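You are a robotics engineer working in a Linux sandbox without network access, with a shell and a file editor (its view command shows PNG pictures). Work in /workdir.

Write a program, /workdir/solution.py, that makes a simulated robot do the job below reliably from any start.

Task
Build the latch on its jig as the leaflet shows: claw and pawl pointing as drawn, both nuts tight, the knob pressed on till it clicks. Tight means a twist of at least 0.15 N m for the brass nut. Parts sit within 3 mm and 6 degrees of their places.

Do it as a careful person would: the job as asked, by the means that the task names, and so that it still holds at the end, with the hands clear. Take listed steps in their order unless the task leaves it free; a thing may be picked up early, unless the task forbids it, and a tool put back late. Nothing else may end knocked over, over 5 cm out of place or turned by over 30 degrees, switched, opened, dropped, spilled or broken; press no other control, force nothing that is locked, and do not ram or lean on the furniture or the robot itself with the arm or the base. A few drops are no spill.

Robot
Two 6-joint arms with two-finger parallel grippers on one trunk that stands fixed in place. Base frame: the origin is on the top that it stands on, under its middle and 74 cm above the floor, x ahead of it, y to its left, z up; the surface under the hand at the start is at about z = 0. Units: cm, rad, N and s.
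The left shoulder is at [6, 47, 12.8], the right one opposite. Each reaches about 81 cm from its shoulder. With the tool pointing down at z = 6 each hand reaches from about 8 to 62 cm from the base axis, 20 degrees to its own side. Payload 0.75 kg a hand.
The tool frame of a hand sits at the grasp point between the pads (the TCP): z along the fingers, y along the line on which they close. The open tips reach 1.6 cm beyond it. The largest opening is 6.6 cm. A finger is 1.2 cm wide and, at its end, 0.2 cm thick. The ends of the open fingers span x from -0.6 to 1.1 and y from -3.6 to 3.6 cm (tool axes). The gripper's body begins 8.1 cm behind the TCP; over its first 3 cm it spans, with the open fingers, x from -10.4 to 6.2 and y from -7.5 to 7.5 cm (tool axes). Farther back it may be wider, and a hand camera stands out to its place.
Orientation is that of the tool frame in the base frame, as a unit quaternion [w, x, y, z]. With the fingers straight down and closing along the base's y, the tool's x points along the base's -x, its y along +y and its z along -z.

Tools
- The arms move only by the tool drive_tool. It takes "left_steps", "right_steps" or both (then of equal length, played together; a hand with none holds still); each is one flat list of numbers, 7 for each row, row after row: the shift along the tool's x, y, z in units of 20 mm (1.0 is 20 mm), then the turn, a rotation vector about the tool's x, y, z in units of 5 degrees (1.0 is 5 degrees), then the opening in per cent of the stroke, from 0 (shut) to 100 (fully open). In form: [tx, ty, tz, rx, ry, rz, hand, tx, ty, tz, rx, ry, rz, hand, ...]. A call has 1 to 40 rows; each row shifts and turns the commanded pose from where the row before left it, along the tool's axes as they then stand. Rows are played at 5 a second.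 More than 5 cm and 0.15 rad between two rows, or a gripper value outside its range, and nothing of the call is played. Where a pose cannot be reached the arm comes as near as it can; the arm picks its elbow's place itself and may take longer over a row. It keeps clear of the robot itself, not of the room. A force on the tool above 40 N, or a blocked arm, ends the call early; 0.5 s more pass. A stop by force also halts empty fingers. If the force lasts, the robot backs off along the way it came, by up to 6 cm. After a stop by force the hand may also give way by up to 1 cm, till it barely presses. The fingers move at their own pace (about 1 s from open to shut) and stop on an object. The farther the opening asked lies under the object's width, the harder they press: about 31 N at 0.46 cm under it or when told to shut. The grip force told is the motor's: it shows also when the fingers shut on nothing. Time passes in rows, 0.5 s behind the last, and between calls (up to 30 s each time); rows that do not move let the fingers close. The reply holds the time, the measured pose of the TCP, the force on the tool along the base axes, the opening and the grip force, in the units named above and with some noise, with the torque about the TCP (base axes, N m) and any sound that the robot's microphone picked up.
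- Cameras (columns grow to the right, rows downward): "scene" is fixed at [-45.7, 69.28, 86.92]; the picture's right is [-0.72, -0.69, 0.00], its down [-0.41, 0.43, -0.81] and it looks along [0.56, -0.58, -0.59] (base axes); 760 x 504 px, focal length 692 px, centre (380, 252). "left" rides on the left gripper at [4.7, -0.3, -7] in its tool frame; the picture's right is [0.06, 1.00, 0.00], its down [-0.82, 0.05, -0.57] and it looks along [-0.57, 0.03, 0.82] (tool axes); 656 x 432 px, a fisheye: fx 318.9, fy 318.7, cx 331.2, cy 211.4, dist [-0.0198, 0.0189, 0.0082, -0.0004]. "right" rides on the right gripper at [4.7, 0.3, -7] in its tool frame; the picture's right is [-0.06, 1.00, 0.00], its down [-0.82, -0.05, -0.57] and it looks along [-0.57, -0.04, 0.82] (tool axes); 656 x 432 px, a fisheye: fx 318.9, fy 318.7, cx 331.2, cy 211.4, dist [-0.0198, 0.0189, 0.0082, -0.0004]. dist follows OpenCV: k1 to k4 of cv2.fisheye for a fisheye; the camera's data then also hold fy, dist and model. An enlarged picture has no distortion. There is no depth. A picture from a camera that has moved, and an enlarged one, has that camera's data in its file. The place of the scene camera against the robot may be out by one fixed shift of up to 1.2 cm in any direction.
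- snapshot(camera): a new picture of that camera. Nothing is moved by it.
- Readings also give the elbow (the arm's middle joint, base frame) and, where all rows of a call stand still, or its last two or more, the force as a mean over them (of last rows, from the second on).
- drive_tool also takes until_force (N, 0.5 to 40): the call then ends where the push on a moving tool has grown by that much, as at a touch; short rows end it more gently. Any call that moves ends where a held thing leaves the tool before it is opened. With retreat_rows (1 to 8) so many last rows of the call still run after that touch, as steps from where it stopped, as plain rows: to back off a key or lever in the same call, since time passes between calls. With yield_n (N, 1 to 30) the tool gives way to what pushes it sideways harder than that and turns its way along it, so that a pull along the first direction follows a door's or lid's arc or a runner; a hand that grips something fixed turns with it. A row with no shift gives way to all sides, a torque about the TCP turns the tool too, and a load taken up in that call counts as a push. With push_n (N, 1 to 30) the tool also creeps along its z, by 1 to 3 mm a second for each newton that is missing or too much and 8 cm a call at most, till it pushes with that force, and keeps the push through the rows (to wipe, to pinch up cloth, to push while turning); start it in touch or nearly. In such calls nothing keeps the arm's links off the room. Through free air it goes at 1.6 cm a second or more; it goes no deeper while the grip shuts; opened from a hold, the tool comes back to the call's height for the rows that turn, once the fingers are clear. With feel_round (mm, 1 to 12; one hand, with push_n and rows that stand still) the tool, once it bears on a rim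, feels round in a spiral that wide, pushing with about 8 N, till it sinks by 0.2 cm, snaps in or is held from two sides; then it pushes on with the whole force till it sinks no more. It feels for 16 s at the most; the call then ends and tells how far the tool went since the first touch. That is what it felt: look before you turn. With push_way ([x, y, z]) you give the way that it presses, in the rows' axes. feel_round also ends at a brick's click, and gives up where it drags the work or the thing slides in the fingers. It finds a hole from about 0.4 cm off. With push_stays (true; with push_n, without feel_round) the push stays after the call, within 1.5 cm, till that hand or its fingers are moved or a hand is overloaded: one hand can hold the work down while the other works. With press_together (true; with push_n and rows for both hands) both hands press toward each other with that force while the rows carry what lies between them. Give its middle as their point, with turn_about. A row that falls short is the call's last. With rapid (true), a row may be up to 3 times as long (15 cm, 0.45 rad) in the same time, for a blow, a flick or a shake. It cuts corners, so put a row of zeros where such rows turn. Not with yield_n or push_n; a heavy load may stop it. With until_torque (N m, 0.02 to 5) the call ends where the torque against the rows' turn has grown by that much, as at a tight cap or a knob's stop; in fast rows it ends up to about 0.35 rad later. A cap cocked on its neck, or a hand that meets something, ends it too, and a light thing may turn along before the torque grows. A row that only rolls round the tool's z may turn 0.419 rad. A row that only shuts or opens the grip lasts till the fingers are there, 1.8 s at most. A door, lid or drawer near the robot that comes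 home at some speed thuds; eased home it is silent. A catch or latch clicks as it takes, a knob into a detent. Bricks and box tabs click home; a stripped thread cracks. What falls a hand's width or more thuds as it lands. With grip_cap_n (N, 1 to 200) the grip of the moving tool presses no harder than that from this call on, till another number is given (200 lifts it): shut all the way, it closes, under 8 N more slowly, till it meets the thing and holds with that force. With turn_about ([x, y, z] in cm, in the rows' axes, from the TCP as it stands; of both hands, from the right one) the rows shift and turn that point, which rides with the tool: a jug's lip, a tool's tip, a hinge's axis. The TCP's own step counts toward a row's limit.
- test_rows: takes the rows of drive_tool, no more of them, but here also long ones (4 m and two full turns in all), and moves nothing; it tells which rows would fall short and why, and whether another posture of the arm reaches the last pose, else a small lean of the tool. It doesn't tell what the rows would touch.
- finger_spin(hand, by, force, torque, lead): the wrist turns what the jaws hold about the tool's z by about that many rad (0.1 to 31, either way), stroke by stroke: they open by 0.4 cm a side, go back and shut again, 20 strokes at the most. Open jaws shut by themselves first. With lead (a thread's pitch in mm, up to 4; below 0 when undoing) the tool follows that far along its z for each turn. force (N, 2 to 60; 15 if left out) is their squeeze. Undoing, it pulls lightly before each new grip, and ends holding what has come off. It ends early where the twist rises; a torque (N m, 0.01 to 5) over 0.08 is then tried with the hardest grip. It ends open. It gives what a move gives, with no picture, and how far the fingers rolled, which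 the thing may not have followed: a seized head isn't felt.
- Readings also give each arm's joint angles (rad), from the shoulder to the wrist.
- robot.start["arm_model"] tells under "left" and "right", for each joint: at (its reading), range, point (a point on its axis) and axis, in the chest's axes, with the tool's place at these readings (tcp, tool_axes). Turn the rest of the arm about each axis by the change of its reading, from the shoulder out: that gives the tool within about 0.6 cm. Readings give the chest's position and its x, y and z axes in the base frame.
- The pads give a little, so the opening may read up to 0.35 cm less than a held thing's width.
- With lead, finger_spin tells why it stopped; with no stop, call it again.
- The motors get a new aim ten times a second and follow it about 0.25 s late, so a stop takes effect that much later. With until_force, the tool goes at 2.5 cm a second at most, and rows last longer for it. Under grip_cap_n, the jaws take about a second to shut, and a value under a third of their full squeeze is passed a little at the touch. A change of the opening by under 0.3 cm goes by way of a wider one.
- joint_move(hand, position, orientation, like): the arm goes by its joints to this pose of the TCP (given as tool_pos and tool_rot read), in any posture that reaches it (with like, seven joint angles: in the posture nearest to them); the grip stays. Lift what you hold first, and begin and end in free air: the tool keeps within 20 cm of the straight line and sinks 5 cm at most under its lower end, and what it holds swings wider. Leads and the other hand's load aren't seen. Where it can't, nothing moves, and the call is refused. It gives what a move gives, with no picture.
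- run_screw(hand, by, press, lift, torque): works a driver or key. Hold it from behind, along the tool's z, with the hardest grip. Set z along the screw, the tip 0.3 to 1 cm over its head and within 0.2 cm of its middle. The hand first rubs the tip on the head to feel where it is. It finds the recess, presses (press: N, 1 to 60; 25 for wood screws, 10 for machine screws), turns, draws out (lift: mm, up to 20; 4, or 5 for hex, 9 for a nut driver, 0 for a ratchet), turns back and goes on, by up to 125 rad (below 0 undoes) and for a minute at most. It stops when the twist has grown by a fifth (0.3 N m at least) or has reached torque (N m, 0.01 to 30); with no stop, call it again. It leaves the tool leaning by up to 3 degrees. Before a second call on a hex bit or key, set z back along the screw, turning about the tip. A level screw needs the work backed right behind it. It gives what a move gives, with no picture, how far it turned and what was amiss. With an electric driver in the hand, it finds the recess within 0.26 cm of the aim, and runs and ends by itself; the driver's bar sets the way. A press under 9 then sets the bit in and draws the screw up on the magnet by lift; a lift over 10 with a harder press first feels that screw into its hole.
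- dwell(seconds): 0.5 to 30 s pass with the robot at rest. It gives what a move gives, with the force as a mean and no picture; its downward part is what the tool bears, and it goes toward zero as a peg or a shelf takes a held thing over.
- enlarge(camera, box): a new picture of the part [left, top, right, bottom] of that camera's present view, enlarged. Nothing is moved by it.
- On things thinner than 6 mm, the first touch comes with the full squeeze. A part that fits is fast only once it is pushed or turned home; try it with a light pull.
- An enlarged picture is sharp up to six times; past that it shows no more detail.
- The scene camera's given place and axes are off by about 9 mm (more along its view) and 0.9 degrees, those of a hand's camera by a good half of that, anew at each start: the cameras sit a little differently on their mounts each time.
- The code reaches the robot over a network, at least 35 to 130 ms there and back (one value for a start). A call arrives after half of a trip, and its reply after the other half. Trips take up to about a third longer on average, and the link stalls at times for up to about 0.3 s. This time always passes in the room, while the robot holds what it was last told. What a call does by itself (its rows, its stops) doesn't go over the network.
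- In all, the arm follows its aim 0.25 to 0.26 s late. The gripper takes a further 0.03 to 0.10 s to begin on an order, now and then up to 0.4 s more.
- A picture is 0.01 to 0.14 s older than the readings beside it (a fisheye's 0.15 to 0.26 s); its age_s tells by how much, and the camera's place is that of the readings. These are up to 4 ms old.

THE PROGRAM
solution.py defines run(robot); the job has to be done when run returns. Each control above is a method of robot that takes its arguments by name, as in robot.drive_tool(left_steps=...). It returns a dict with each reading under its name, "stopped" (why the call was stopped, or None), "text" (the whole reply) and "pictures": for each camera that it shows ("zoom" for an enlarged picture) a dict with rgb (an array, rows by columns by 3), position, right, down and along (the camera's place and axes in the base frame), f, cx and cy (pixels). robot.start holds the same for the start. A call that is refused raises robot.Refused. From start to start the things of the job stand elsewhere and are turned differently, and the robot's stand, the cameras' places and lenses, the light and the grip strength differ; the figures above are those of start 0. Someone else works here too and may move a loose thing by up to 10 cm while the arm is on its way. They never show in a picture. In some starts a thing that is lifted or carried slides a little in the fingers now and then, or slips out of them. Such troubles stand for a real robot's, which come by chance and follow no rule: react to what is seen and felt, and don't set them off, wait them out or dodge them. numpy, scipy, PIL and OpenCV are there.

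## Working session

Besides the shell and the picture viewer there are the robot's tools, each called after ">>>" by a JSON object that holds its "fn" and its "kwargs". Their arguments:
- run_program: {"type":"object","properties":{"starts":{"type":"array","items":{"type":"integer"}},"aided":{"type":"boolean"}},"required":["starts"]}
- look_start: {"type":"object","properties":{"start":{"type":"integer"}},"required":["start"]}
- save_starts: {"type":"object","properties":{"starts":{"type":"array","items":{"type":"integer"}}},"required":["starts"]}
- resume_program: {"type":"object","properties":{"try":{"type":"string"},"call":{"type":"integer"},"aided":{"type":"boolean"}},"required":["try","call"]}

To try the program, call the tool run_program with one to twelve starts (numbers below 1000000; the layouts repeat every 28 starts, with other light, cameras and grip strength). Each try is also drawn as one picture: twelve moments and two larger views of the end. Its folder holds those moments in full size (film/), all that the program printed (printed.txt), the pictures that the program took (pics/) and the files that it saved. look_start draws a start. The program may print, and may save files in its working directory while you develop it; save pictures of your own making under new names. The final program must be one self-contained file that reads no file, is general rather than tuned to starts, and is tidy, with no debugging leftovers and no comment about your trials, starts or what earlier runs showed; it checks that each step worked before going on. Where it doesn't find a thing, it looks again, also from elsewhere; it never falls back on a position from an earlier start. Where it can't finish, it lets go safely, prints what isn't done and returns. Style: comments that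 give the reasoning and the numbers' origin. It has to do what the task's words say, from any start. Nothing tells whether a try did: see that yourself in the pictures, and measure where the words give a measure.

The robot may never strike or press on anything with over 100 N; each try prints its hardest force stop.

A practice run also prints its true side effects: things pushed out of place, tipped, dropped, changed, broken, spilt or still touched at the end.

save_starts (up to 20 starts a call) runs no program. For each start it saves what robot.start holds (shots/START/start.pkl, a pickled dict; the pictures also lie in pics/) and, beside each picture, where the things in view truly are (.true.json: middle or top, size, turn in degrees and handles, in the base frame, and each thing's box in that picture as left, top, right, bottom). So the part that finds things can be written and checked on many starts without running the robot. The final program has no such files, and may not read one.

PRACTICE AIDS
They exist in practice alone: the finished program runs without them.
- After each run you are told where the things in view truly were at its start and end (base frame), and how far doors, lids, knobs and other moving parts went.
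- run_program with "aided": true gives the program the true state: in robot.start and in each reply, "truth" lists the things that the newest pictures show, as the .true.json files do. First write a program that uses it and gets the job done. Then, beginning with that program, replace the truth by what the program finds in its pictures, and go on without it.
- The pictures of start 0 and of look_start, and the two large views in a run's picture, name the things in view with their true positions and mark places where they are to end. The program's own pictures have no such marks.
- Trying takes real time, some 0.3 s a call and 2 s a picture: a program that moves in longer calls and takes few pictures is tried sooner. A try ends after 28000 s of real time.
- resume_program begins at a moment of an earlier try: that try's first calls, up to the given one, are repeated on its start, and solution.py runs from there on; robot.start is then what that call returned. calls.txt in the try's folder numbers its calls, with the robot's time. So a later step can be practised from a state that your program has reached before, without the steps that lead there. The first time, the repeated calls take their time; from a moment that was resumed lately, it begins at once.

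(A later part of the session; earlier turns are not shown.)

```bash
cd /workdir; cat src/f_room.py src/g_find.py
```

```text
# ----------------------------------------------------------------------------------------------
# Moving and looking about without touching anything.
# ----------------------------------------------------------------------------------------------
MAST = np.array([(0, 0, 35, 62)] + [(0, 0, z, 42) for z in range(90, 700, 40)], float)  # balls


def finger_gap(points, inner, outer):
    """The least distance of balls (in the tool's frame) from fingers that sweep between two openings."""
    x, y, z, radius = points.T
    back = TIP - z  # the wedges thicken and widen by these slopes towards the palm
    planes = [z - TIP - 0.8, -60 - z, 0.94 * (-1.2 - 0.36 * back - x), 0.97 * (x - 8.8 - 0.3 * back),
              inner / 2 - np.abs(y), 0.92 * (np.abs(y) - outer / 2 - 1.6 - 0.43 * back)]
    return (np.max(planes, axis=0) - radius).min()


class Room:
    """The arms and all things found so far."""

    def __init__(self, robot):
        self.robot = robot
        self.arms = [Arm(robot, 'left'), Arm(robot, 'right')]
        self.filter = Filter(self.arms)
        self.things = []
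        self.clearance = 0.0  # added to the margins of a plan; below 0 where a part lies in a tight spot
        self.wall = 590.0  # the arms stay in front of this x, till the leaflet shows where the wall is

    def other(self, arm):
        return self.arms[arm is self.arms[0]]

    def obstacles(self, arm, ignore=(), parked=False):
        """All that this arm must not touch, as balls; the other arm is taken as it stands, or as parked."""
        other = self.other(arm)
        own = np.vstack([other.foot(), other.balls(other.tucked(0) if parked else other.q, STROKE)[0]])
        things = [apply(thing.T, thing.dots) for thing in self.things if thing not in ignore and thing is not arm.load]
        return np.vstack([MAST, own + [0, 0, 0, 10]] + [np.insert(dots, 3, 0, axis=1) for dots in things])

    def gap(self, arm, q, obstacles, inner, outer):
        """How far the arm stays from everything. The fingers may pass closer than the rest of it."""
        balls, T = arm.balls(q, outer)
        hand, foot = balls[8:], arm.foot()
        body = min((cdist(balls[:, :3], obstacles[:, :3]) - balls[:, 3:] - obstacles[:, 3]).min(),
                   (cdist(hand[:, :3], foot[:, :3]) - hand[:, 3:] - foot[:, 3]).min(),
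                   (balls[:, 2] - balls[:, 3]).min(), self.wall - (balls[:, 0] + balls[:, 3]).max())
        folded = cdist(hand[5:8, :3], balls[5:7, :3]).min() - 60  # the cameras against the forearm
        fingers = finger_gap(np.c_[apply(inv(T), obstacles[:, :3]), obstacles[:, 3]], inner, outer)
        return min(body - 3, 3 * folded, fingers)

    def gap_under_way(self, arm, q, obstacles, opening=0.0):
        T = arm.pose_at(q)
        gap = min(self.gap(arm, q, obstacles, 0, max(arm.opening, opening)), apply(T, (0, 0, TIP))[2] - 20)
        if arm.load:
            dots = apply(T @ arm.load.local, arm.load.dots)
            gap = min(gap, dots[:, 2].min(), (cdist(dots, obstacles[:, :3]) - obstacles[:, 3]).min())
        return gap

    def route(self, arm, goal):
        """The most direct way to a posture that keeps 2 cm clear, or as clear as its ends are."""
        obstacles, start = self.obstacles(arm), arm.wanted
        wanted = min([20.0] + [self.gap_under_way(arm, q, obstacles) - 1.5 for q in (start, goal)])

        def detours(q):
            lifted = [arm.joints_for(raised(arm.pose_at(q), mm), slack=0.05) for mm in (30, 70, 130)]
            return [[]] + [[up] for up in lifted if up is not None] + [
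                [up for up in lifted[:1] if up is not None] + [arm.tucked(q[0], q[5])]]

        paths = []
        for out, back in itertools.product(detours(start), detours(goal)):
            stops = [start] + out + back[::-1] + [goal]
            paths.append([q for pair in itertools.pairwise(stops) for q in arm.between(*pair)])
        best_gap, best = 0.0, None
        for path in sorted(paths, key=len):
            gap = math.inf
            for a, b in itertools.pairwise([start] + path):
                gap = min(gap, *(self.gap_under_way(arm, q, obstacles) for q in ((a + b) / 2, b)))
                if gap <= min(best_gap, wanted):
                    break
            if gap > wanted:
                return path
            if gap > best_gap:
                best_gap, best = gap, path
        if best is None:
            raise Trouble(f'the {arm.side} hand has no free way')
        return best

    def travel(self, arm, goal, opening=None):
        """Go to a posture through free air, with the other arm out of the way.

        Empty fingers take the given opening: a narrower one before they set out, a wider one once they are there.
        """
        if goal is None:
            raise Trouble(f'the {arm.side} hand cannot reach that far')
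        if np.abs(goal - arm.tucked(0)).max() > 0.1:
            self.park(self.other(arm))
        change = 0.0 if opening is None or arm.load else opening - arm.opening
        if change < -1:
            arm.set_opening(opening)
        for attempts_left in (2, 1, 0):
            try:
                arm.follow(self.route(arm, goal), rest=2)
                break
            except Stopped:
                # The joints' friction alone can read as a force, so the move gets another go.
                if not attempts_left:
                    raise
        arm.learn_lag(0.4)
        if change > 1:
            arm.set_opening(opening)

    def park(self, arm):
        arm.unbend()
        if np.abs(arm.wanted - arm.tucked(0)).max() > 0.1:
            self.travel(arm, arm.tucked(0))

    def permitted(self, arm, T):
        """Near its foot and the mast, ask the robot whether the tool may go to T, with 8 mm to spare."""
        for centre, radius in ((arm.shoulder, 280), (np.zeros(3), 200)):
            towards = (centre - T[:3, 3]) * (1, 1, 0)
            if np.linalg.norm(towards) < radius:
                self.park(self.other(arm))  # or else the robot would count that in
                q = arm.joints_for(shift(*(8 + 5 * self.clearance) * unit(towards)) @ T, slack=0.09)
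                return q is not None and arm.allowed(q)
        return True

    # --- Looking

    def face(self, arm, point, distance, slants, bearings=range(0, 360, 20)):
        """Go to the nearest free posture whose camera looks at the point, slanting from the vertical by so much.

        The fingers open wide, or they would hide the middle of the picture. Says whether there is such a posture.
        """
        obstacles = self.obstacles(arm, parked=True)
        for slant in slants:
            postures = []
            for bearing in bearings:
                camera = shift(*point) @ turn('z', bearing - 90) @ turn('x', 180 + slant) @ shift(0, 0, -distance)
                postures.append(arm.joints_for(camera @ turn('z', 180) @ inv(arm.camera_mount)))
            for q in sorted((q for q in postures if q is not None), key=lambda q: np.linalg.norm(q - arm.wanted)):
                if self.gap_under_way(arm, q, obstacles, STROKE) > 25:
                    self.travel(arm, q, STROKE)
                    return True
        return False

    def picture(self, arm, point, radius):
        """An enlarged picture of what lies within that radius of the point."""
        lens, size = arm.lens, np.array(arm.lens['rgb'].shape[1::-1])
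        x, y, z = apply(inv(arm.T @ arm.camera_mount @ untwist(arm.errors[12:])), point)
        # In a fisheye the distance from the centre is the focal length times the angle.
        centre = (lens['cx'], lens['cy']) + lens['f'] * math.atan2(math.hypot(x, y), z) * unit(np.array([x, y]))
        half = int(np.clip(lens['f'] * math.atan2(radius, math.hypot(x, y, z)), 55, 190))
        centre = np.clip(centre, half + 1, size - half - 1).astype(int)
        reply = self.robot.enlarge(camera=arm.side, box=np.r_[centre - half, centre + half].tolist())
        return self.filter.begin_view(arm, reply['pictures']['zoom'])

    def in_front(self, arm):
        """All that may hide something in this arm's pictures."""
        return self.things + [Body(fingers_shape(arm.opening, slack=0.7), arm.T)]

    def see(self, arm, view, thing, least=0.55, stray=None):
        return self.filter.observe(arm, view, thing, self.in_front(arm), least, stray)

    def see_fingers(self, arm):
        """The open fingers show how the camera sits on its mount."""
        fingers = Thing('fingers', fingers_shape(arm.opening))
        self.filter.put(fingers, arm, np.eye(4), 0.2, 0.2)
        return self.filter.observe(arm, self.picture(arm, apply(arm.T, (4, 0, 0)), 50), fingers, least=0.75)


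# ----------------------------------------------------------------------------------------------
# Finding the things: patches of the right colour say where to try a shape, its edges say whether it is there.
# ----------------------------------------------------------------------------------------------
class Kind(NamedTuple):
    colour: str
    count: int
    period: float = 360.0  # the turn after which it looks the same; 0 if it is round
    topples: tuple = ()    # a fall may leave it turned over by these angles
    propped: bool = False  # it may lie on its rest from the start, or lean on it


KINDS = {  # each before those that it may lie on
    'jig': Kind('grey', 1), 'bracket': Kind('grey', 1, propped=True), 'strap': Kind('blue', 1, 180, propped=True),
    'bracket rest': Kind('grey', 1, 180), 'pawl': Kind('grey', 1, 360, (180,)), 'claw': Kind('brass', 1, 360, (180,)),
    'bolt': Kind('grey', 2, 60, (90,)), 'nut': Kind('brass', 2, 0, (90,)), 'knob': Kind('red', 1, 0, (90, 180)),
}
TABLE = (20, 640, -620, 520)  # x from, to, y from, to: all of it that the arms can reach
BEHIND_LEAFLET = 200.0  # the leaflet's stand takes up this much of the table, from its foot to the wall


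def lying_doubt(thing, mm, degrees):
    """How well a loose thing is known: its place and turn by so much, its height and lean by how it lies."""
    height, lean = (5.0, 6.0) if thing.propped else (0.4, 1.5) if thing.toppled() else (0.1, 0.15)
    return (mm, mm, height), (lean, lean, degrees if KINDS[thing.kind].period or thing.toppled() else 0.1)


def stands_out(kind, thing):
    """Whether a part of this kind would show as a patch of its own if it lay on the thing."""
    if 'rest' in thing.kind:
        return kind == 'bracket' or KINDS[kind].colour != 'grey'
    return thing.kind in KINDS and KINDS[thing.kind].colour != KINDS[kind].colour


def patches(mask):
    """The pixels of each patch in a mask that is more than a speck."""
    _, labels, stats, _ = cv2.connectedComponentsWithStats(cv2.morphologyEx(mask.astype(np.uint8), cv2.MORPH_OPEN, None))
    return [np.argwhere(labels == label)[:, ::-1] for label in np.flatnonzero(stats[1:, cv2.CC_STAT_AREA] > 80) + 1]


def fills(view, body, colour, blind):
    """Whether the body's visible outline holds its colour, with little more of that round it."""
    scale = view.scale(apply(body.T, body.shape.middle()))
    outline, mask = view.silhouette(body), view.colours()[colour][~blind]
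    inside, round_it = outline[~blind], (grown(outline, 4 * scale) & ~grown(outline, 1.5 * scale))[~blind]
    return (inside.sum() > 0.3 * outline.sum() and mask[inside].mean() > 0.5
            and mask[round_it].sum() < 0.3 * round_it.sum())


class Finder(Room):
    def __init__(self, robot):
        super().__init__(robot)
        self.jig = None
        self.upset = set()  # the kinds of which a part has gone astray, and so may lie anyhow

    def known(self, kind):
        return [thing for thing in self.things if thing.kind == kind]

    def missing(self, kinds):
        return [kind for kind in kinds if len(self.known(kind)) < KINDS[kind].count]

    def add(self, kind, T, mm, degrees):
        thing = Thing(kind)
        self.filter.put(thing, None, T, mm, degrees)
        self.things.append(thing)
        return thing

    def blind(self, arm, view, bodies):
        """The pixels that show these bodies, the robot, or nothing of the table."""
        mask = np.zeros(view.size[::-1], np.uint8)
        other = self.other(arm)
        for ball in np.vstack([MAST, arm.foot(), other.foot(), other.balls(other.q, STROKE)[0]]):
            point = apply(inv(view.T), ball[:3])
            if point[2] > 1.5 * ball[3] and view.inside(view.pixels(point), -600):
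                cv2.circle(mask, view.pixels(point).astype(int).tolist(), int(view.f * ball[3] / point[2]), 1, -1)
        x, y, _ = view.on_level(np.indices(view.size).T).transpose(2, 0, 1)
        mask = (mask > 0) | (x < TABLE[0] - 40) | (x > TABLE[1] + 40) | (y < TABLE[2] - 40) | (y > TABLE[3] + 40)
        for foot in self.arms:
            mask |= np.hypot(x - foot.shoulder[0], y - foot.shoulder[1]) < 115
        for body in bodies:
            mask |= grown(view.silhouette(body), 20 if body.shape is SHAPES['leaflet'] else 5)
        return mask

    def try_patch(self, arm, view, thing, pixels, blind):
        """Fit the thing, at its height and as it leans, to a patch; returns its trace if that is convincing."""
        shape, others, middle = thing.shape, self.in_front(arm), thing.middle()
        centre = view.on_level(pixels.mean(0), middle[2])
        period = 360 if thing.toppled() else KINDS[thing.kind].period
        guesses = [shift(*centre) @ turn('z', angle) @ shift(*-middle) @ thing.T
                   for angle in np.arange(0, period or 1, np.clip(400 / shape.radius(), 5, 15))]
        if not 0.3 < len(pixels) / max(view.silhouette(Body(shape, guesses[0])).sum(), 1) < 3.5:
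            return None
        doubt = spread(guesses[0], shape.middle(), (10, 10, 0.01), 1)
        traces = []
        for _, T in likeliest(view, shape, guesses, doubt, 0.7 * shape.radius() * view.scale(centre), others)[:4]:
            # The camera's own place may be out, so even what lies flat gets some freedom.
            mm, degrees = np.hypot(lying_doubt(thing, 3, 4), [[self.unsure(arm)], [self.unsure(arm) / 5]])
            traces.append(fit(view, Body(shape, T), T, spread(T, shape.middle(), mm, degrees), others, 9))
        best = max(traces, key=Trace.support)
        # The less of it there is to see, the better that has to fit.
        convincing = best.shown > 0.45 and best.support() > 0.55 + 0.45 * (1 - best.shown)
        return best if convincing and fills(view, best.body, KINDS[thing.kind].colour, blind) else None

    def identify(self, arm, view, kind, pixels, blind, under):
        """Try a patch for each way that a thing of this kind may lie, on the table or on what is under it."""
        thing, fits = Thing(kind), []
        thing.propped = KINDS[kind].propped or bool(under)
        lies = [np.eye(4)]
        if kind in self.upset:
            lies += [thing.shape.resting(turn('x', angle)) for angle in KINDS[kind].topples]
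        top = max((apply(other.T, other.dots)[:, 2].max() for other in under), default=0)
        for lie, level in itertools.product(lies, np.arange(REST_HEIGHT / 2 * KINDS[kind].propped, top + 7, 12)):
            thing.local = raised(lie, level)
            trace = self.try_patch(arm, view, thing, pixels, blind)
            if trace:
                note('patch', kind, tilt_of(lie), level, trace.support(), trace.shown)
                fits.append((trace.support(), trace.body.T))
        if not fits:
            return None
        thing.local = max(fits, key=lambda pair: pair[0])[1]
        if not thing.propped:  # lay it flat, and move it along the camera's ray to the table
            pixel = view.project(thing.middle())
            thing.local = thing.shape.resting(thing.local)
            thing.local = shift(*view.on_level(pixel, thing.middle()[2]) - thing.middle()) @ thing.local
        self.filter.put(thing, None, thing.local, *lying_doubt(thing, 3 + 2 * self.unsure(arm), 3 + self.unsure(arm) / 4))
        if under:
            self.filter.loosen(thing, top / 4, 0)
        return thing if self.see(arm, view, thing) else None

    def unsure(self, arm):
        """How far (mm) this arm's picture of the table may be out."""
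        J = (adjoint(inv(pose(arm.T[:3, 3] * (1, 1, 0)))) @ self.filter.slopes(arm))[:3]
        return math.sqrt(np.trace(J @ self.filter.P @ J.T) / 3)

    def recognise(self, arm, view, kinds):
        """Add the things of these kinds that the picture shows and that are not known yet; returns them."""
        found = []
        for kind in self.missing(kinds):
            bearers = {thing: grown(view.silhouette(thing), 8) for thing in self.things
                       if kind in self.upset and stands_out(kind, thing)}
            blind = self.blind(arm, view, [body for body in self.in_front(arm) if body not in bearers])
            for pixels in patches(view.colours()[KINDS[kind].colour] & ~blind):
                under = [thing for thing, mask in bearers.items() if mask[pixels[:, 1], pixels[:, 0]].any()]
                thing = self.missing([kind]) and self.identify(arm, view, kind, pixels, blind, under)
                if thing:
                    found.append(thing)
                    self.things.append(thing)
                    if kind == 'strap' and not self.known('strap rest'):  # all but hidden under it
                        self.add('strap rest', shift(*thing.T[:2, 3], 0) @ turn('z', yaw_of(thing.T)), 1, 1)
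        return found

    def survey(self, kinds, near, afresh=False):
        """Look over the table, outwards from that point, till these kinds are all there."""
        x0, x1, y0, y1 = TABLE
        cells = np.insert(np.mgrid[x0 + 30:x1 - 50:40, y0 + 50:y1 - 100:40].reshape(2, -1).T, 2, 0.0, axis=1)
        for x, y, radius in [(0, 0, 70)] + [(*arm.shoulder[:2], 120) for arm in self.arms]:
            cells = cells[np.hypot(cells[:, 0] - x, cells[:, 1] - y) > radius]
        for leaflet in self.known('leaflet'):
            x, y, _ = apply(inv(leaflet.T), cells).T
            cells = cells[(np.abs(x) > 220) | (y < -15)]
        while len(cells) and self.missing(kinds):
            distances = cdist(cells, cells)
            best = ((distances < 150).sum(1) - np.linalg.norm(cells - near, axis=1) / 15).argmax()
            unseen = distances[best] > 70
            for arm in self.arms[::1 if cells[best, 1] > -20 else -1]:
                if self.face(arm, cells[best], *((330, (35, 25, 45)) if afresh else (400, (10, 20, 30)))):
                    view = self.picture(arm, cells[best], 200)
                    for jig in self.known('jig'):
                        self.see(arm, view, jig)
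                    found = self.recognise(arm, view, KINDS if self.known('leaflet') else kinds)
                    # A place counts as seen if a part there would not be cut by the fingers or the picture's rim.
                    margin = 35 * view.scale(cells[best])
                    covered = grown(view.silhouette(Body(fingers_shape(arm.opening), arm.T)), margin)
                    pixels = view.project(cells)
                    x, y = np.clip(pixels, 0, view.size - 1).astype(int).T
                    unseen &= ~view.inside(pixels, margin) | covered[y, x]
                    for thing in found:  # with so many ways to lie, a second and closer look has to agree
                        if thing.kind in self.upset and not self.look_again(thing, lying_doubt(thing, 4, 8)):
                            self.things.remove(thing)
                    break
            cells = cells[unseen]

    def learn_arm(self, arm, jig):
        """Pictures of the jig from three sides tell this arm's errors apart."""
        x, y, _ = jig.middle() - arm.shoulder
        facing, seen = math.degrees(math.atan2(y, x)), 0
        for distance, side in ((320, 0), (230, -45), (230, 45), (260, 0), (260, -25), (260, 25)):
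            if self.face(arm, jig.middle(), distance, (30, 40, 20), facing + side + np.array([-15, 0, 15])):
                seen += self.see(arm, self.picture(arm, jig.middle(), 100), jig, least=0.65)
            if seen == 3:
                return
        if seen < 2:
            raise Trouble(f'the {arm.side} hand cannot make out the jig')

    def find_leaflet(self, leaflet):
        """The leaflet matters as an obstacle only, so it is fitted on its own, whole in one picture."""
        guess, shape = leaflet.T, leaflet.shape
        doubt = spread(guess, (0, 0, 0), (20, 40, 1), (0.7, 0.7, 3))
        for arm in self.arms[::1 if guess[1, 3] > -30 else -1]:
            if self.face(arm, leaflet.middle(), 400, (55, 45, 65), range(-50, 51, 10)):
                view = self.picture(arm, leaflet.middle(), 300)
                trace = locate(view, shape, guess, doubt, self.in_front(arm)[-1:])
                if trace.support() > 0.7:
                    leaflet.local = trace.body.T
                    return

    def get_bearings(self):
        for arm in self.arms[::-1]:
            self.park(arm)
            if not self.see_fingers(arm):
                self.travel(arm, arm.tucked(0.4))
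                self.see_fingers(arm)
        for afresh in (False, True):
            self.survey(['jig'], near=(330, 0, 0), afresh=afresh)
        if not self.known('jig'):
            raise Trouble('the jig is not to be found')
        self.jig = self.known('jig')[0]
        if not self.known('leaflet'):
            self.add('leaflet', self.jig.T @ shift(0, 125, 0), 1, 1)  # it stands behind the jig
        (leaflet,) = self.known('leaflet')
        self.wall = leaflet.T[0, 3] + BEHIND_LEAFLET
        for arm in self.arms:
            self.learn_arm(arm, self.jig)
        self.find_leaflet(leaflet)
        self.wall = leaflet.T[0, 3] + BEHIND_LEAFLET
        self.find_parts(self.jig.middle())

    def find_parts(self, near):
        for afresh in (False, True):
            self.survey([kind for kind in KINDS if kind != 'bracket rest'], near, afresh)

    def look_again(self, thing, stray):
        """Look for a thing near its place from other sides; says whether it is there."""
        middle = thing.middle()
        for arm, slants in itertools.product(self.arms[::1 if middle[1] > 0 else -1], ((10, 20), (35, 45, 25))):
            if self.face(arm, middle, 200, slants):
                view = self.picture(arm, middle, 90)
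                self.see(arm, view, self.jig)
                if self.see(arm, view, thing, least=0.65, stray=stray):
                    self.lay_flat(thing)
                    return True
        return False

    def lay_flat(self, thing):
        """A part that is seen within 3.5 mm of flat on the table lies so: nothing that could prop it is that thin."""
        flat = thing.shape.resting(thing.T)
        if thing.propped and not thing.holder and np.abs(apart(thing.T, flat, thing.dots)[:, 2]).max() < 3.5:
            thing.propped = False
            self.filter.put(thing, None, flat, *lying_doubt(thing, 2, 2))
```

```bash
cd /workdir; cat src/h_plan.py src/i_hands.py
```

```text
# ----------------------------------------------------------------------------------------------
# Choosing a hand and a grip that suit both where a part lies and where it goes.
# ----------------------------------------------------------------------------------------------
STANDOFF = 45.0  # the hand comes in and leaves along its own axis over this distance
SPARE = 12.0     # the fingers open this much wider than the part


class Grip(NamedTuple):
    T: np.ndarray  # the tool's pose in the part's frame
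    width: float
    cost: float


class Plan(NamedTuple):
    cost: float
    arm: Arm
    grip: Grip
    goal: np.ndarray


def pinches(face, low, width, angles, pitches=(0, 10, 20, 30, 40, -10, -20, -30), cost=0):
    """Grips from above a frame of the part, with the fingertips down at that height in it.

    At angle 0 they close along the frame's y. A negative pitch brings the camera down towards the work.
    """
    grips = []
    for angle, pitch in itertools.product(angles, pitches):
        G = turn('z', angle) @ turn('y', pitch) @ DOWN
        x, y, _ = apply(G, (3.8, 0, TIP - 3))  # the middle of the pads' ends
        lowest = apply(G, [(-1.2, 0, TIP), (8.8, 0, TIP)])[:, 2].min()
        lean = pitch / (30 if pitch > 0 else 20)
        grips.append(Grip(face @ shift(-x, -y, low - lowest) @ G, width, cost + lean ** 2))
    return grips


def coaxial(low, width):
    """Grips whose axis is that of a round part, to turn it or to press it."""
    return [Grip(shift(0, 0, low + TIP) @ turn('z', angle) @ DOWN, width, 0.0) for angle in range(0, 360, 15)]


ON_FLANGE = FLANGE @ turn('x', -90) @ shift(-2.5, -1.2, 0)
GRIPS = {  # bracket and strap are taken less deep only where the table is in the way
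    'bolt': pinches(np.eye(4), HEAD + 3.5, 10.8, range(0, 360, 15)),
    'bracket': pinches(ON_FLANGE, 5.5, 2.4, (0, 180)) + pinches(ON_FLANGE, 9.5, 2.4, (0, 180), cost=2),
    'pawl': pinches(shift(-9, 15, 0), 1.2, 20.5, (-54, 126)),
    'claw': pinches(shift(0.5, -22, 0), 1.2, 33.8, (-95.4, 84.6)),
    'strap': pinches(np.eye(4), -2.0, 19.0, (0, 180)) + pinches(np.eye(4), 0.5, 19.0, (0, 180), cost=2),
    'nut': pinches(np.eye(4), 3.0, 20.5, range(0, 360, 15)),
    'knob': pinches(np.eye(4), 14.0, 18.0, range(0, 360, 15)),
}
FITTING_GRIPS = GRIPS | {'nut': coaxial(2.5, 20.5)}
# These would not fit in on the jig, but they may free a part that lies awkwardly.
GRIPS['bracket'] = GRIPS['bracket'] + pinches(HOOK @ turn('x', -90) @ shift(5, -1.15, 0), 5, 2.3, (0, 180), cost=6)
GRIPS['pawl'] = GRIPS['pawl'] + pinches(shift(15, 1, 0), 1.2, 18.0, (0, 180))
GRIPS['claw'] = GRIPS['claw'] + pinches(shift(2, -3.6, 0), 1.2, 23.7, (0, 180))
# How high over its place a part is before it can be moved sideways, and the fingers once they have left it.
RISE = {'bolt': 35.0, 'bracket': 39.0, 'pawl': 36.0, 'claw': 36.0, 'strap': 28.0, 'nut': 22.0, 'knob': 22.0}
# Where a toppled part can be pinched: a point of it, the angle (any, if it is round) and the width.
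CROSSWISE = {
    'bolt': [((0, 0, 16), None, 10.8), ((0, 0, 4), None, 21.9)],
    'nut': [((0, 0, 8), None, 20.5)], 'knob': [((0, 0, 19.5), None, 18.2)],
    'pawl': [((15, 1, 4.2), 0, 18.0), ((-9, 15, 4.2), -54, 20.5)],
    'claw': [((0.5, -22, 4.2), 84.6, 33.8), ((2, -3.6, 4.2), 0, 23.7)],
}
STEEP = (40, -50)  # the hand can lean this far, either way, with its fingertips at the table
# A toppled part may be let go leaning so far, well short of its balance: it then falls the right way up.
# A knob that stands on its cap is first laid on its side.
LEANS = {'bolt': (11, 20), 'nut': (0, 10, 20), 'knob': (4, 12, 100), 'pawl': (60, 65, 70), 'claw': (65, 70, 75)}


def twins(kind, step=15):
    """The turns about its own axis that leave a part as it was."""
    return np.arange(0, 360, KINDS[kind].period or step)


def lying_at(thing, T, spot, angles=range(0, 360, 45)):
    """Poses of the thing, leaning as at T and turned by these angles, on the table at that spot."""
    centred = shift(*-apply(T, thing.shape.middle()) * (1, 1, 0)) @ thing.shape.grounded(T)
    return [shift(*spot) @ turn('z', angle) @ centred for angle in angles]


def crosswise_grips(thing, pinch, pitches):
    """Grips from above for a toppled part, as deep as what it lies on allows."""
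    point, angle, width = pinch
    if angle is None:
        angle = math.degrees(math.atan2(thing.T[2, 1], thing.T[2, 0]))
    frame = shift(*point) @ turn('z', angle)
    x, y, z, height = (thing.shape.grounded(thing.T) @ frame)[2]
    low = max(-5.5, 1.2 + abs(y) * (width + SPARE) / 2 - height)
    grips = pinches(frame @ turn('y', math.degrees(math.atan2(x, z))), low, width, (0, 180), pitches)
    return [grip for grip in grips  # those for which no wider piece of the part is in the way
            if finger_gap(np.insert(apply(inv(grip.T), thing.dots), 3, 0, axis=1), width + 3, width + SPARE) > 0]


class Planner(Finder):
    def effort(self, arm, T, grip, obstacles, rise, least=0.0):
        """How awkward it is to hold a part that is at T, to lift it and to leave it; inf if that cannot be."""
        tool, postures = T @ grip.T, []
        tips = [(x, y * (grip.width + SPARE) / 2, TIP) for x in (-1.2, 8.8) for y in (-1, 1)]
        if apply(tool, tips)[:, 2].min() < least - 1:
            return math.inf
        for P in (raised(tool, rise), tool @ shift(0, 0, -rise), tool):
            postures.append(arm.joints_for(P, slack=-least / 30))
            if postures[-1] is None:
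                return math.inf
        obstacles = obstacles[np.linalg.norm(obstacles[:, :3] - tool[:3, 3], axis=1) < 350]
        gap = min(self.gap(arm, q, obstacles, grip.width, grip.width + SPARE) for q in postures)
        if gap < least or np.abs(np.diff(postures, axis=0)).max() > 1:
            return math.inf
        to_limits = np.minimum(postures - LOWEST, HIGHEST - postures).min(0)
        stretch = np.interp(postures[-1][2], (0.5, 0.8, 1.2), (2.0, 0.4, 0))  # a stretched arm sags and sticks more
        setbacks = sum(2 * math.exp(-(np.linalg.norm(postures[-1] - q) / 0.4) ** 2) for q in arm.setbacks)
        return 3 / (gap - least + 1) + 8 * (np.maximum(0.3 - to_limits, 0) ** 2).sum() + stretch + setbacks

    def plan(self, thing, T, goals, grips, arms=None):
        """The best way to take the thing from T to one of the goals, which are (cost, pose) pairs, or None."""
        best = Plan(math.inf, None, None, None)
        for arm in arms or self.arms:
            obstacles = self.obstacles(arm, ignore=[thing], parked=True)
            for grip in sorted(grips, key=lambda grip: grip.cost):
                if grip.cost >= best.cost:
                    break
                pick = grip.cost + self.effort(arm, T, grip, obstacles, STANDOFF, self.clearance)
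                for cost, goal in goals:
                    if pick + cost < best.cost:
                        cost += pick + self.effort(arm, goal, grip, obstacles, RISE[thing.kind], self.clearance)
                        tools = [P @ grip.T @ shift(0, 0, -back) for P in (T, goal) for back in (0, STANDOFF)]
                        if cost < best.cost and all(self.permitted(arm, tool) for tool in tools):
                            best = Plan(cost, arm, grip, goal)
        return best if best.arm else None

    def free_spots(self, thing):
        """Places for the thing's middle with room for the fingers round it, the handiest for both arms first."""
        spots = np.insert(np.mgrid[130:460:25, -300:301:25].reshape(2, -1).T, 2, 0.0, axis=1)
        balls = np.vstack([self.obstacles(arm, ignore=[thing], parked=True) for arm in self.arms])
        balls = balls[balls[:, 2] - balls[:, 3] < 60]
        room = (cdist(spots[:, :2], balls[:, :2]) - balls[:, 3]).min(1) - thing.shape.radius()
        for jig in self.known('jig'):
            room[np.linalg.norm(spots - jig.T[:3, 3], axis=1) < 90] = 0
        reach = cdist(spots, [arm.shoulder for arm in self.arms]).max(1)
        order = np.argsort(reach - 4 * np.minimum(room, 45))
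        return spots[order][room[order] > 15]

    def plan_to_table(self, thing, stops, grips):
        """The best move to one of the three handiest places that will do; stops(place) gives its goals."""
        plans = (self.plan(thing, thing.T, stops(spot), grips) for spot in self.free_spots(thing)[:90:3])
        return min(itertools.islice(filter(None, plans), 3), key=lambda plan: plan.cost, default=None)

    def plan_relay(self, thing, goals):
        """A first move to a free place on the table, from where the thing can be taken to one of the goals."""
        def stops(spot):
            poses = lying_at(thing, np.eye(4), spot, np.arange(0, KINDS[thing.kind].period or 1, 45))
            onward = [(self.plan(thing, T, goals, FITTING_GRIPS[thing.kind]), T) for T in poses]
            return [(plan.cost, T @ turn('z', angle)) for plan, T in onward if plan for angle in twins(thing.kind, 60)]

        return self.plan_to_table(thing, stops, GRIPS[thing.kind])

    def plan_righting(self, thing):
        """A move that turns a toppled part up: the hand takes it leaning one way and leaves it leaning the other.

        If it does not lie suitably for that, a move that lays it so.
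        """
        def upright(grips, spot):
            leaning = [(lean, untwist(np.r_[0, 0, 0, way * math.radians(lean) * grips[0].T[:3, 1]]))
                       for lean in LEANS[thing.kind] if lean < tilt_of(thing.T) - 10 for way in (1, -1)]
            return [(lean / 10, goal) for lean, T in leaning for goal in lying_at(thing, T, spot, range(0, 360, 30))]

        def suitable(spot):
            poses = lying_at(thing, thing.shape.resting(thing.T), spot, range(0, 360, 30))
            onward = [(self.plan(thing, T, upright(steep[0], spot), steep[0]), T) for T in poses]
            return [(plan.cost, T) for plan, T in onward if plan]

        steep = list(filter(None, (crosswise_grips(thing, pinch, STEEP) for pinch in CROSSWISE[thing.kind])))
        for grips in steep:
            plan = self.plan_to_table(thing, functools.partial(upright, grips), grips)
            if plan:
                return plan
        grips = [grip for pinch in CROSSWISE[thing.kind] for grip in crosswise_grips(thing, pinch, range(-40, 41, 10))]
        return self.plan_to_table(thing, suitable, grips) if steep else None


# ----------------------------------------------------------------------------------------------
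# Taking parts up and setting them down.
# ----------------------------------------------------------------------------------------------
FINGERTIPS = [(3.8, y, TIP) for y in (-15, 15)]
SLIDE = (4, 1, 7), (4, 12, 4)  # how a part can stray between the pads (mm and degrees, in the tool's axes)
ASKEW = (3, 3, 7), (8, 8, 10)  # how a part may lie on the jig if it has not gone home
SWUNG = (2, 2, 0.2), (0.2, 0.2, 10)  # how a lever may have moved on its bolt


class Hands(Planner):
    def look(self, arm, thing, around=(), stray=None):
        """One picture of the thing and of what is around it; says whether the thing was made out."""
        view = self.picture(arm, thing.middle(), max(thing.shape.radius() + 25, 75 * bool(around)))
        for other in around:
            self.see(arm, view, other, least=0.6)
        return self.see(arm, view, thing, least=0.6, stray=stray)

    @staticmethod
    def creep(arm, T, distances, away=UP):
        """Near a pose by way of these distances from it, correcting the aim at each; False if held back.

        Friction swallows a small step back, but joints that keep turning one way follow any correction.
        """
        for mm in distances:
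            arm.follow(arm.line(shift(*mm * away) @ T, 4), rest=1)
            note('creep', mm, apart(arm.T, shift(*mm * away) @ T, FINGERTIPS).mean(0))
            if apart(arm.T, shift(*mm * away) @ T, FINGERTIPS).mean(0) @ away > 3.5 and arm.force @ away > 6:
                return False
            arm.learn_lag(0.5)
        return True

    def refind(self, arm, thing):
        """Look at a part that lies loose, allowing that it has been moved a little."""
        self.filter.loosen(thing, *lying_doubt(thing, 2, 3))
        if not self.look(arm, thing, stray=ASKEW if thing.holder else lying_doubt(thing, 6, 8)):
            raise Missing(thing)

    def take_hold(self, thing, arm, grip):
        before = thing.T
        self.travel(arm, arm.joints_for(thing.T @ grip.T @ shift(0, 0, -STANDOFF), slack=0.05), grip.width + SPARE)
        self.refind(arm, thing)
        note('refound', np.abs(apart(thing.T @ grip.T, before @ grip.T, FINGERTIPS)).max())
        if self.effort(arm, thing.T, grip, self.obstacles(arm, ignore=[thing]), STANDOFF, least=-1.5) == math.inf:
            raise Trouble(f'the {thing.kind} needs another grip')
        away = -(thing.T @ grip.T)[:3, 2]
        # The last look is from just over the part, so that the arm's errors have no way left to change.
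        self.creep(arm, thing.T @ grip.T, (28, 20), away)
        self.filter.loosen(thing, 0.2, 0.3)
        if not self.look(arm, thing, stray=lying_doubt(thing, 4, 6)):
            raise Missing(thing)
        if not self.creep(arm, thing.T @ grip.T, (13, 8, 4), away):
            raise Trouble(f'the fingers are held back over the {thing.kind}')
        arm.follow(arm.line(thing.T @ grip.T, 2), rest=1)
        arm.set_opening(0)
        note('grip', thing.kind, arm.opening, grip.width, twist(inv(thing.T @ grip.T) @ arm.T))
        if not max(grip.width - 4, 1) < arm.opening < grip.width + 3:
            arm.set_opening(grip.width + SPARE)
            raise Trouble(f'the fingers did not close well on the {thing.kind}')
        self.filter.hand_over(thing, arm)
        arm.load = thing
        self.filter.loosen(thing, (0.4, 1.0, 0.4), 2.0)

    def pick(self, thing, arm, grip):
        self.take_hold(thing, arm, grip)
        arm.follow(arm.line(raised(arm.T, STANDOFF), 6), rest=2)
        self.check_load(arm)

    def sees_load(self, arm, around=(), touched=False):
        """See how the part sits in the fingers. It may slide at any time, and a touch swings it between the pads."""
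        thing = arm.load
        before = thing.local
        pinch = apply(inv(thing.local), (3.8, 0, TIP - 3))
        self.filter.loosen(thing, 0.5 if touched else 0.15, (0.5, 4.0 if touched else 0.7, 0.5), pinch)
        if thing.kind == 'bolt':  # its shank is round, so little keeps it from turning between the pads
            self.filter.loosen(thing, 0, (0, 0, 6), axes=thing.local[:3, :3])
        seen = self.look(arm, thing, around, SLIDE) or self.look(arm, thing, stray=1.8 * np.array(SLIDE))
        note('load', thing.kind, arm.opening, apart(thing.local, before, thing.shape.middle()), np.degrees(twist(thing.local @ inv(before))[3:]))
        return seen

    def check_load(self, arm, around=(), touched=False):
        if not self.sees_load(arm, around, touched):
            raise Trouble(f'the {arm.load.kind} cannot be made out in the hand')

    def let_go(self, arm, holder, spare=SPARE):
        thing, arm.load = arm.load, None
        self.filter.hand_over(thing, holder)
        arm.set_opening(arm.opening + 1 + spare)

    @staticmethod
    def back_out(arm, mm):
        arm.follow(arm.line(arm.T @ shift(0, 0, -mm), 6), rest=2)

    def set_down(self, arm, T):
        """Put what the hand holds on the table at T. It goes down till it touches, wherever it sits in the fingers."""
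        thing = arm.load
        self.travel(arm, arm.joints_for(raised(T, 35) @ inv(thing.local), slack=0.09))
        heights = (14, 8, 4) if self.sees_load(arm) else range(28, 0, -4)
        if self.creep(arm, T @ inv(thing.local), heights):
            arm.follow(arm.line(raised(T, -0.5) @ inv(thing.local), 2), rest=2)
        self.let_go(arm, None)
        thing.local, thing.propped = thing.shape.resting(T), KINDS[thing.kind].propped
        tumble = np.linalg.norm(apart(thing.local, T, thing.shape.middle()))
        self.filter.put(thing, None, thing.local, *lying_doubt(thing, 3 + tumble / 4, 4 + tumble / 3))
        self.back_out(arm, RISE[thing.kind])
        stray = lying_doubt(thing, 6, 8)
        if not ((tumble < 5 and self.look(arm, thing, stray=stray)) or self.look_again(thing, stray)):
            raise Missing(thing)

    def put_away(self, arm):
        """Set down what the hand holds, flat if this grip allows it, on the handiest free place within reach."""
        thing, obstacles = arm.load, self.obstacles(arm, parked=True)
        grip = Grip(inv(thing.local), arm.opening, 0.0)
        for lie, spot in itertools.product((thing.shape.resting(thing.T), thing.T), self.free_spots(thing)):
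            efforts = [(self.effort(arm, raised(T, 3), grip, obstacles, STANDOFF), T) for T in lying_at(thing, lie, spot)]
            effort, T = min(efforts, key=lambda pair: pair[0])
            if effort < 3 and self.permitted(arm, T @ grip.T):
                return self.set_down(arm, T)
        raise Trouble(f'there is no place for the {thing.kind}')
```

```bash
cd /workdir; sed -n 1,260p src/j_job.py
```

```text
# ----------------------------------------------------------------------------------------------
# The latch, in the leaflet's order.
# ----------------------------------------------------------------------------------------------
BOLT_TIPS = POCKET_FLOOR + BOLT_LENGTH
LEVER_LEVEL = JIG_TOP + SHEET
NUT_LEVEL = LEVER_LEVEL + LEVER + STRAP
THREAD = 7.6  # a nut slips over the bolt's end down to this height over its seat; six turns do the rest
TIGHT = 0.15  # N m


class Step(NamedTuple):
    name: str
    kind: str
    seat: np.ndarray  # the part's place on the jig
    entry: float      # how far over its place it meets the pocket or the pins
    pins: tuple = ()  # the steps that put in what it goes over
    drop: float = 0.0  # it is let go this far over its place


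def seat(x, y, z, degrees=0.0):
    return shift(x, y, z) @ turn('z', degrees)


STEPS = [
    Step('left bolt', 'bolt', seat(*PIVOTS[0], POCKET_FLOOR), JIG_TOP - POCKET_FLOOR),
    Step('right bolt', 'bolt', seat(*PIVOTS[1], POCKET_FLOOR), JIG_TOP - POCKET_FLOOR),
    Step('bracket', 'bracket', seat(0, 0, JIG_TOP), BOLT_TIPS - JIG_TOP, ('left bolt', 'right bolt')),
    Step('pawl', 'pawl', seat(*PIVOTS[0], LEVER_LEVEL, -0.8), BOLT_TIPS - LEVER_LEVEL, ('left bolt',)),
    Step('claw', 'claw', seat(*PIVOTS[1], LEVER_LEVEL), BOLT_TIPS - LEVER_LEVEL, ('right bolt',)),
    Step('strap', 'strap', seat(0, 0, LEVER_LEVEL + LEVER, 5.87), BOLT_TIPS - LEVER_LEVEL - LEVER,
         ('left bolt', 'right bolt'), drop=3.0),
    Step('left nut', 'nut', seat(*PIVOTS[0], NUT_LEVEL), BOLT_TIPS - NUT_LEVEL, ('left bolt',), drop=THREAD),
    Step('right nut', 'nut', seat(*PIVOTS[1], NUT_LEVEL), BOLT_TIPS - NUT_LEVEL, ('right bolt',), drop=THREAD),
    Step('knob', 'knob', seat(*PIVOTS[0] + PIN, LEVER_LEVEL + LEVER), PIN_TOP - LEVER, ('pawl',)),
]
# The middles of each part's holes (of a bolt's head), and how far off they may be as they go down.
HOLES = {kind: [(0, 0, 0)] for kind in GRIPS} | {
    'bracket': np.insert(PIVOTS, 2, 0, axis=1), 'strap': [(-34.2, 0, 0), (34.2, 0, 0)]}
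CATCH = {'bolt': 0.5, 'bracket': 1.4, 'pawl': 1.3, 'claw': 1.3, 'strap': 1.0, 'nut': 1.0, 'knob': 0.6}
GRIPS_IN_PLACE = FITTING_GRIPS | {  # clear of the parts that have gone on since
    'nut': coaxial(8, 20.5), 'pawl': pinches(shift(-16, 25, 0), 1.2, 19.0, (-54, 126))}
LEVER_UNDER = {'left nut': STEPS[3], 'right nut': STEPS[4]}


class Builder(Hands):
    def __init__(self, robot):
        super().__init__(robot)
        self.fitted, self.last_seen = {}, np.array([300.0, 0, 0])

    def place_of(self, step):
        """The part's place on the jig, going by where the tips of its pins are seen to be."""
        pins = [self.fitted.get(name) for name in step.pins]
        if not pins or None in pins:
            return step.seat
        tips = np.array([apply(pin.local, (*PIN, PIN_TOP) if pin.kind == 'pawl' else (0, 0, BOLT_LENGTH))
                         for pin in pins])
        degrees = yaw_of(step.seat)
        if len(pins) == 2:
            degrees += math.degrees(math.atan2(*(tips[1] - tips[0])[1::-1]) - math.atan2(*PIVOTS[1][::-1]))
        return seat(*tips.mean(0)[:2], step.seat[2, 3], degrees)

    def goals(self, step):
        """The poses in which the part may be let go, with their costs."""
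        place = self.jig.T @ raised(self.place_of(step), step.drop)
        goals = [(0.0, place @ turn('z', angle)) for angle in twins(step.kind)]
        if step.kind == 'bracket':
            # Its flange leans the hand towards the leaflet; tipping it forwards gives the hand room.
            goals += [(degrees / 6, raised(place, 6) @ turn('x', degrees)) for degrees in (6, 12)]
        return goals

    def loose(self, kind):
        return [thing for thing in self.known(kind) if thing not in self.fitted.values()]

    def relay(self, thing, step):
        """Move a part to a free place on the table, from where it can be fitted."""
        plan = self.plan_righting(thing) if thing.toppled() else self.plan_relay(thing, self.goals(step))
        if not plan:  # a closer look and a smaller margin may yet show one
            self.clearance = max(self.clearance - 0.6, -1.2)
            self.filter.loosen(thing, *lying_doubt(thing, 2, 3))
            if not self.look_again(thing, lying_doubt(thing, 6, 8)):
                raise Missing(thing)
            raise Trouble(f'no grip is free for the {step.kind}')
        note('RELAY', step.name, plan.arm.side, plan.cost, plan.grip.cost, plan.goal[:3, 3], tilt_of(thing.T), tilt_of(plan.goal))
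        self.pick(thing, plan.arm, plan.grip)
        self.set_down(plan.arm, plan.goal)

    def fetch(self, step):
        """Take up a part for this step, by way of a free place on the table if no one grip will do."""
        for _ in range(4):
            things = self.loose(step.kind)
            if not things:
                raise Trouble(f'the {step.name} is not to be found')
            # One that lies on the jig is in the way, so it comes first.
            things = [thing for thing in things if np.linalg.norm(thing.middle() - self.jig.middle()) < 70] or things
            plans = [(self.plan(thing, thing.T, self.goals(step), FITTING_GRIPS[step.kind]), thing) for thing in things]
            direct = [pair for pair in plans if pair[0]]
            if direct:
                plan, thing = min(direct, key=lambda pair: pair[0].cost)
                note('PLAN', step.name, plan.arm.side, plan.cost, plan.grip.cost, tilt_of(plan.goal))
                self.last_seen = thing.middle()
                self.pick(thing, plan.arm, plan.grip)
                return plan
            self.relay(things[0], step)
        raise Trouble(f'no grip suits the {step.kind}')

    def heights(self, thing, step):
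        """How far each of the part's holes is over its place."""
        return apply(inv(self.jig.T) @ thing.T, HOLES[step.kind])[:, 2] - step.seat[2, 3]

    @staticmethod
    def lower(arm, tool, heights, entry):
        """Go down to the tool's pose by way of these heights; stop and ease off if the part is held back."""
        for height in heights:
            arm.follow(arm.line(raised(tool, height), 2), rest=1)
            behind = apart(arm.T, raised(tool, height), FINGERTIPS)[:, 2].mean()
            note('down', height, apart(arm.T, raised(tool, height), FINGERTIPS).mean(0), arm.force)
            if behind > 3:
                return arm.follow(arm.line(raised(tool, height + behind), 4), rest=1)
            if height < entry - 4:
                arm.learn_lag(0.3)

    def insert(self, step, plan):
        """Put the held part into its pocket or over its pins.

        The joints stick and slip by about as much as the fit allows, so this is tried till it goes in.
        The part is lifted for each new try: dragged over the rim, it would swing in the fingers.
        """
        arm, thing = plan.arm, plan.arm.load
        variant = inv(self.jig.T @ self.place_of(step)) @ plan.goal
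        entry = step.entry - variant[2, 3]
        inside = 4.5 if step.kind == 'knob' else step.entry - 3.5  # the rest drop home, but the knob is pressed
        around = [self.jig] + [self.fitted[name] for name in step.pins]

        def tool(height=0.0):
            return raised(self.jig.T @ self.place_of(step) @ variant, height) @ inv(thing.local)

        def lined_up(catch):
            for mm in (5, 3.5, 2.5, 1.5):
                if not self.creep(arm, tool(entry), [mm]):
                    return False
                miss = apart(arm.T @ thing.local, tool() @ thing.local, HOLES[step.kind])[:, :2]
                note('miss', np.linalg.norm(miss, axis=1))
                if mm < 3 and np.linalg.norm(miss, axis=1).max() < catch:
                    return True
            return False

        def goes_in():
            # Short steps lead past the entry. A part that has missed it swings up in the fingers with
            # hardly any force, so on a long way down there is a look in between.
            first = [height for height in entry - np.array([0, 2, 4.5, 7.5]) if height > 1]
            then = list(np.linspace(first[-1], 0, math.ceil(first[-1] / 6) + 1)[1:])
            for heights in [first, then] if first[-1] > 8 else [first + then]:
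                self.lower(arm, tool(), heights, entry)
                self.check_load(arm, [self.jig], touched=True)
                note('heights', self.heights(thing, step))
                if self.heights(thing, step).max() > inside:
                    return False
            return True

        self.travel(arm, arm.joints_for(tool(entry + 14), slack=0.09))
        self.check_load(arm, around)
        for attempt in range(12):
            self.creep(arm, tool(entry), (9.5, 7))
            self.check_load(arm, around)
            if lined_up(CATCH[step.kind] + 0.15 * attempt) and goes_in():
                return
            arm.follow(arm.line(tool(entry + 12), 5))
        raise Trouble(f'the {step.name} does not go in')

    def settle(self, step, thing):
        """From now on expect the part on the jig, in its place."""
        angle = min(twins(step.kind), key=lambda a: abs(wrap(yaw_of(thing.local) - yaw_of(step.seat) - a)))
        self.filter.put(thing, self.jig, self.place_of(step) @ turn('z', angle), (1, 1, 1.5), (2, 2, 3))

    def sits_right(self, step, thing):
        aside = apart(thing.local, step.seat, np.mean(HOLES[step.kind], axis=0))[:2]
        note('INSPECT', step.name, aside, self.heights(thing, step), tilt_of(thing.local), wrap(yaw_of(thing.local) - yaw_of(step.seat), KINDS[step.kind].period or 1e-9))
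        return np.abs(self.heights(thing, step)).max() < 2.5 and np.linalg.norm(aside) < 4 and tilt_of(thing.local) < 5

    # --- The nuts

    def over_nut(self, step, arm):
        """The tool on the bolt's axis, turned as it is. Its tips are 7.5 mm over the strap, clear of the hook."""
        axis = self.jig.T @ self.place_of(step) @ shift(0, 0, 7.5 + TIP)
        return axis @ turn('z', yaw_of(inv(axis) @ arm.pose_at(arm.wanted) @ DOWN)) @ DOWN

    def free_roll(self, step, arm):
        """Leave the held nut to its bolt; returns from which angle to which the last joint can turn clockwise."""
        nut, arm.load = arm.load, None
        self.filter.hand_over(nut, self.jig)
        self.filter.loosen(nut, (0.3, 0.3, THREAD / 2), 0.5)
        obstacles, ends = self.obstacles(arm, ignore=[nut, self.fitted['strap']] + self.known('bolt')), []
        *posture, spin = arm.line(self.over_nut(step, arm), 50)[-1]
        for limit in arm.sign[5] * np.array([-2.75, 2.55]):  # short of its range, to leave room for tightening
            angles = np.linspace(spin, limit, 20)
            free = [self.gap(arm, np.r_[posture, angle], obstacles, 19, 29) > 0 for angle in angles[1:]]
            ends.append(angles[(free + [False]).index(False)])
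        note('ROLL', *ends, arm.wanted[5])
        if abs(ends[1] - ends[0]) < 1:
            raise Trouble(f'the hand has no room to turn the {step.name}')
        return ends

    def grip_anew(self, step, arm, angle, aside):
        """Let go of the nut, turn the wrist back to that angle and take the nut again, so far along the pads."""
        arm.set_opening(30)
        for _ in range(3):
            arm.follow(arm.line(raised(self.over_nut(step, arm) @ shift(-aside, 0, 0), 11), 6))
            arm.roll(angle)
            tool = self.over_nut(step, arm) @ shift(-aside, 0, 0)
            self.creep(arm, tool, (6, 2.5, 0))
            if np.abs(apart(arm.T, tool, FINGERTIPS)).max() < 2.7:
                break
        arm.set_opening(0)
        if not 16 < arm.opening < 23:
            arm.set_opening(30)
            raise Trouble(f'the fingers did not close well on the {step.name}')

    @staticmethod
    def tighten(arm):
        """Turn on in small steps till it is ample or the pads slip; returns the most twist (N m) that the nut bore.

        How much the pads can twist rises and falls as the knurl passes under them, once in 45 degrees.
        """
        most = 0.0
        with contextlib.suppress(Trouble):  # the pads may roll off the nut, or the wrist give up
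            for _ in range(18):
                arm.roll(arm.wanted[5] + 0.05 * arm.sign[5], step=0.026, rest=2)
                twisting = -arm.torque @ arm.T[:3, 2] - 0.08  # the wrist's own friction is in the reading
                most = max(most, twisting)
                note('tighten', arm.torque, arm.force, arm.q[5], arm.opening)
                if most > 2 * TIGHT or (most > 1.3 * TIGHT and twisting < most):
                    break
        return most

    def screw_on(self, step, arm):
        """Run the nut down stroke by stroke. The wrist alone turns, so the hand stays over the bolt."""
        back, ahead = self.free_roll(step, arm)
        for _ in range(math.ceil(55 / abs(ahead - back)) + 2):  # 55 rad are half as much again as the thread has
            self.grip_anew(step, arm, back, 1)
            try:
                arm.roll(ahead, until_torque=TIGHT)
                note('stroke', arm.torque, arm.force, arm.opening)
            except Stopped:
                # For the hard turn the nut has to sit in the middle of the pads, not at the tool's axis.
                self.grip_anew(step, arm, np.clip(arm.q[5], *sorted((back, ahead - 0.6 * arm.sign[5]))), 3)
                if self.tighten(arm) > 1.3 * TIGHT:
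                    return arm.set_opening(30)
        raise Trouble(f'the {step.name} does not get tight')

    def slacken(self, step):
        """Undo a nut by a third of a turn, which frees the lever under it."""
        arm = self.hold_in_place(self.fitted[step.name])
        back, ahead = self.free_roll(step, arm)
        self.grip_anew(step, arm, ahead, 3)
        with contextlib.suppress(Trouble):  # as in tightening
            arm.roll(np.clip(ahead - 2.1 * arm.sign[5], *sorted((back, ahead))), step=0.05)
        note('slackened', arm.torque, arm.force, arm.opening)
        arm.set_opening(30)
```

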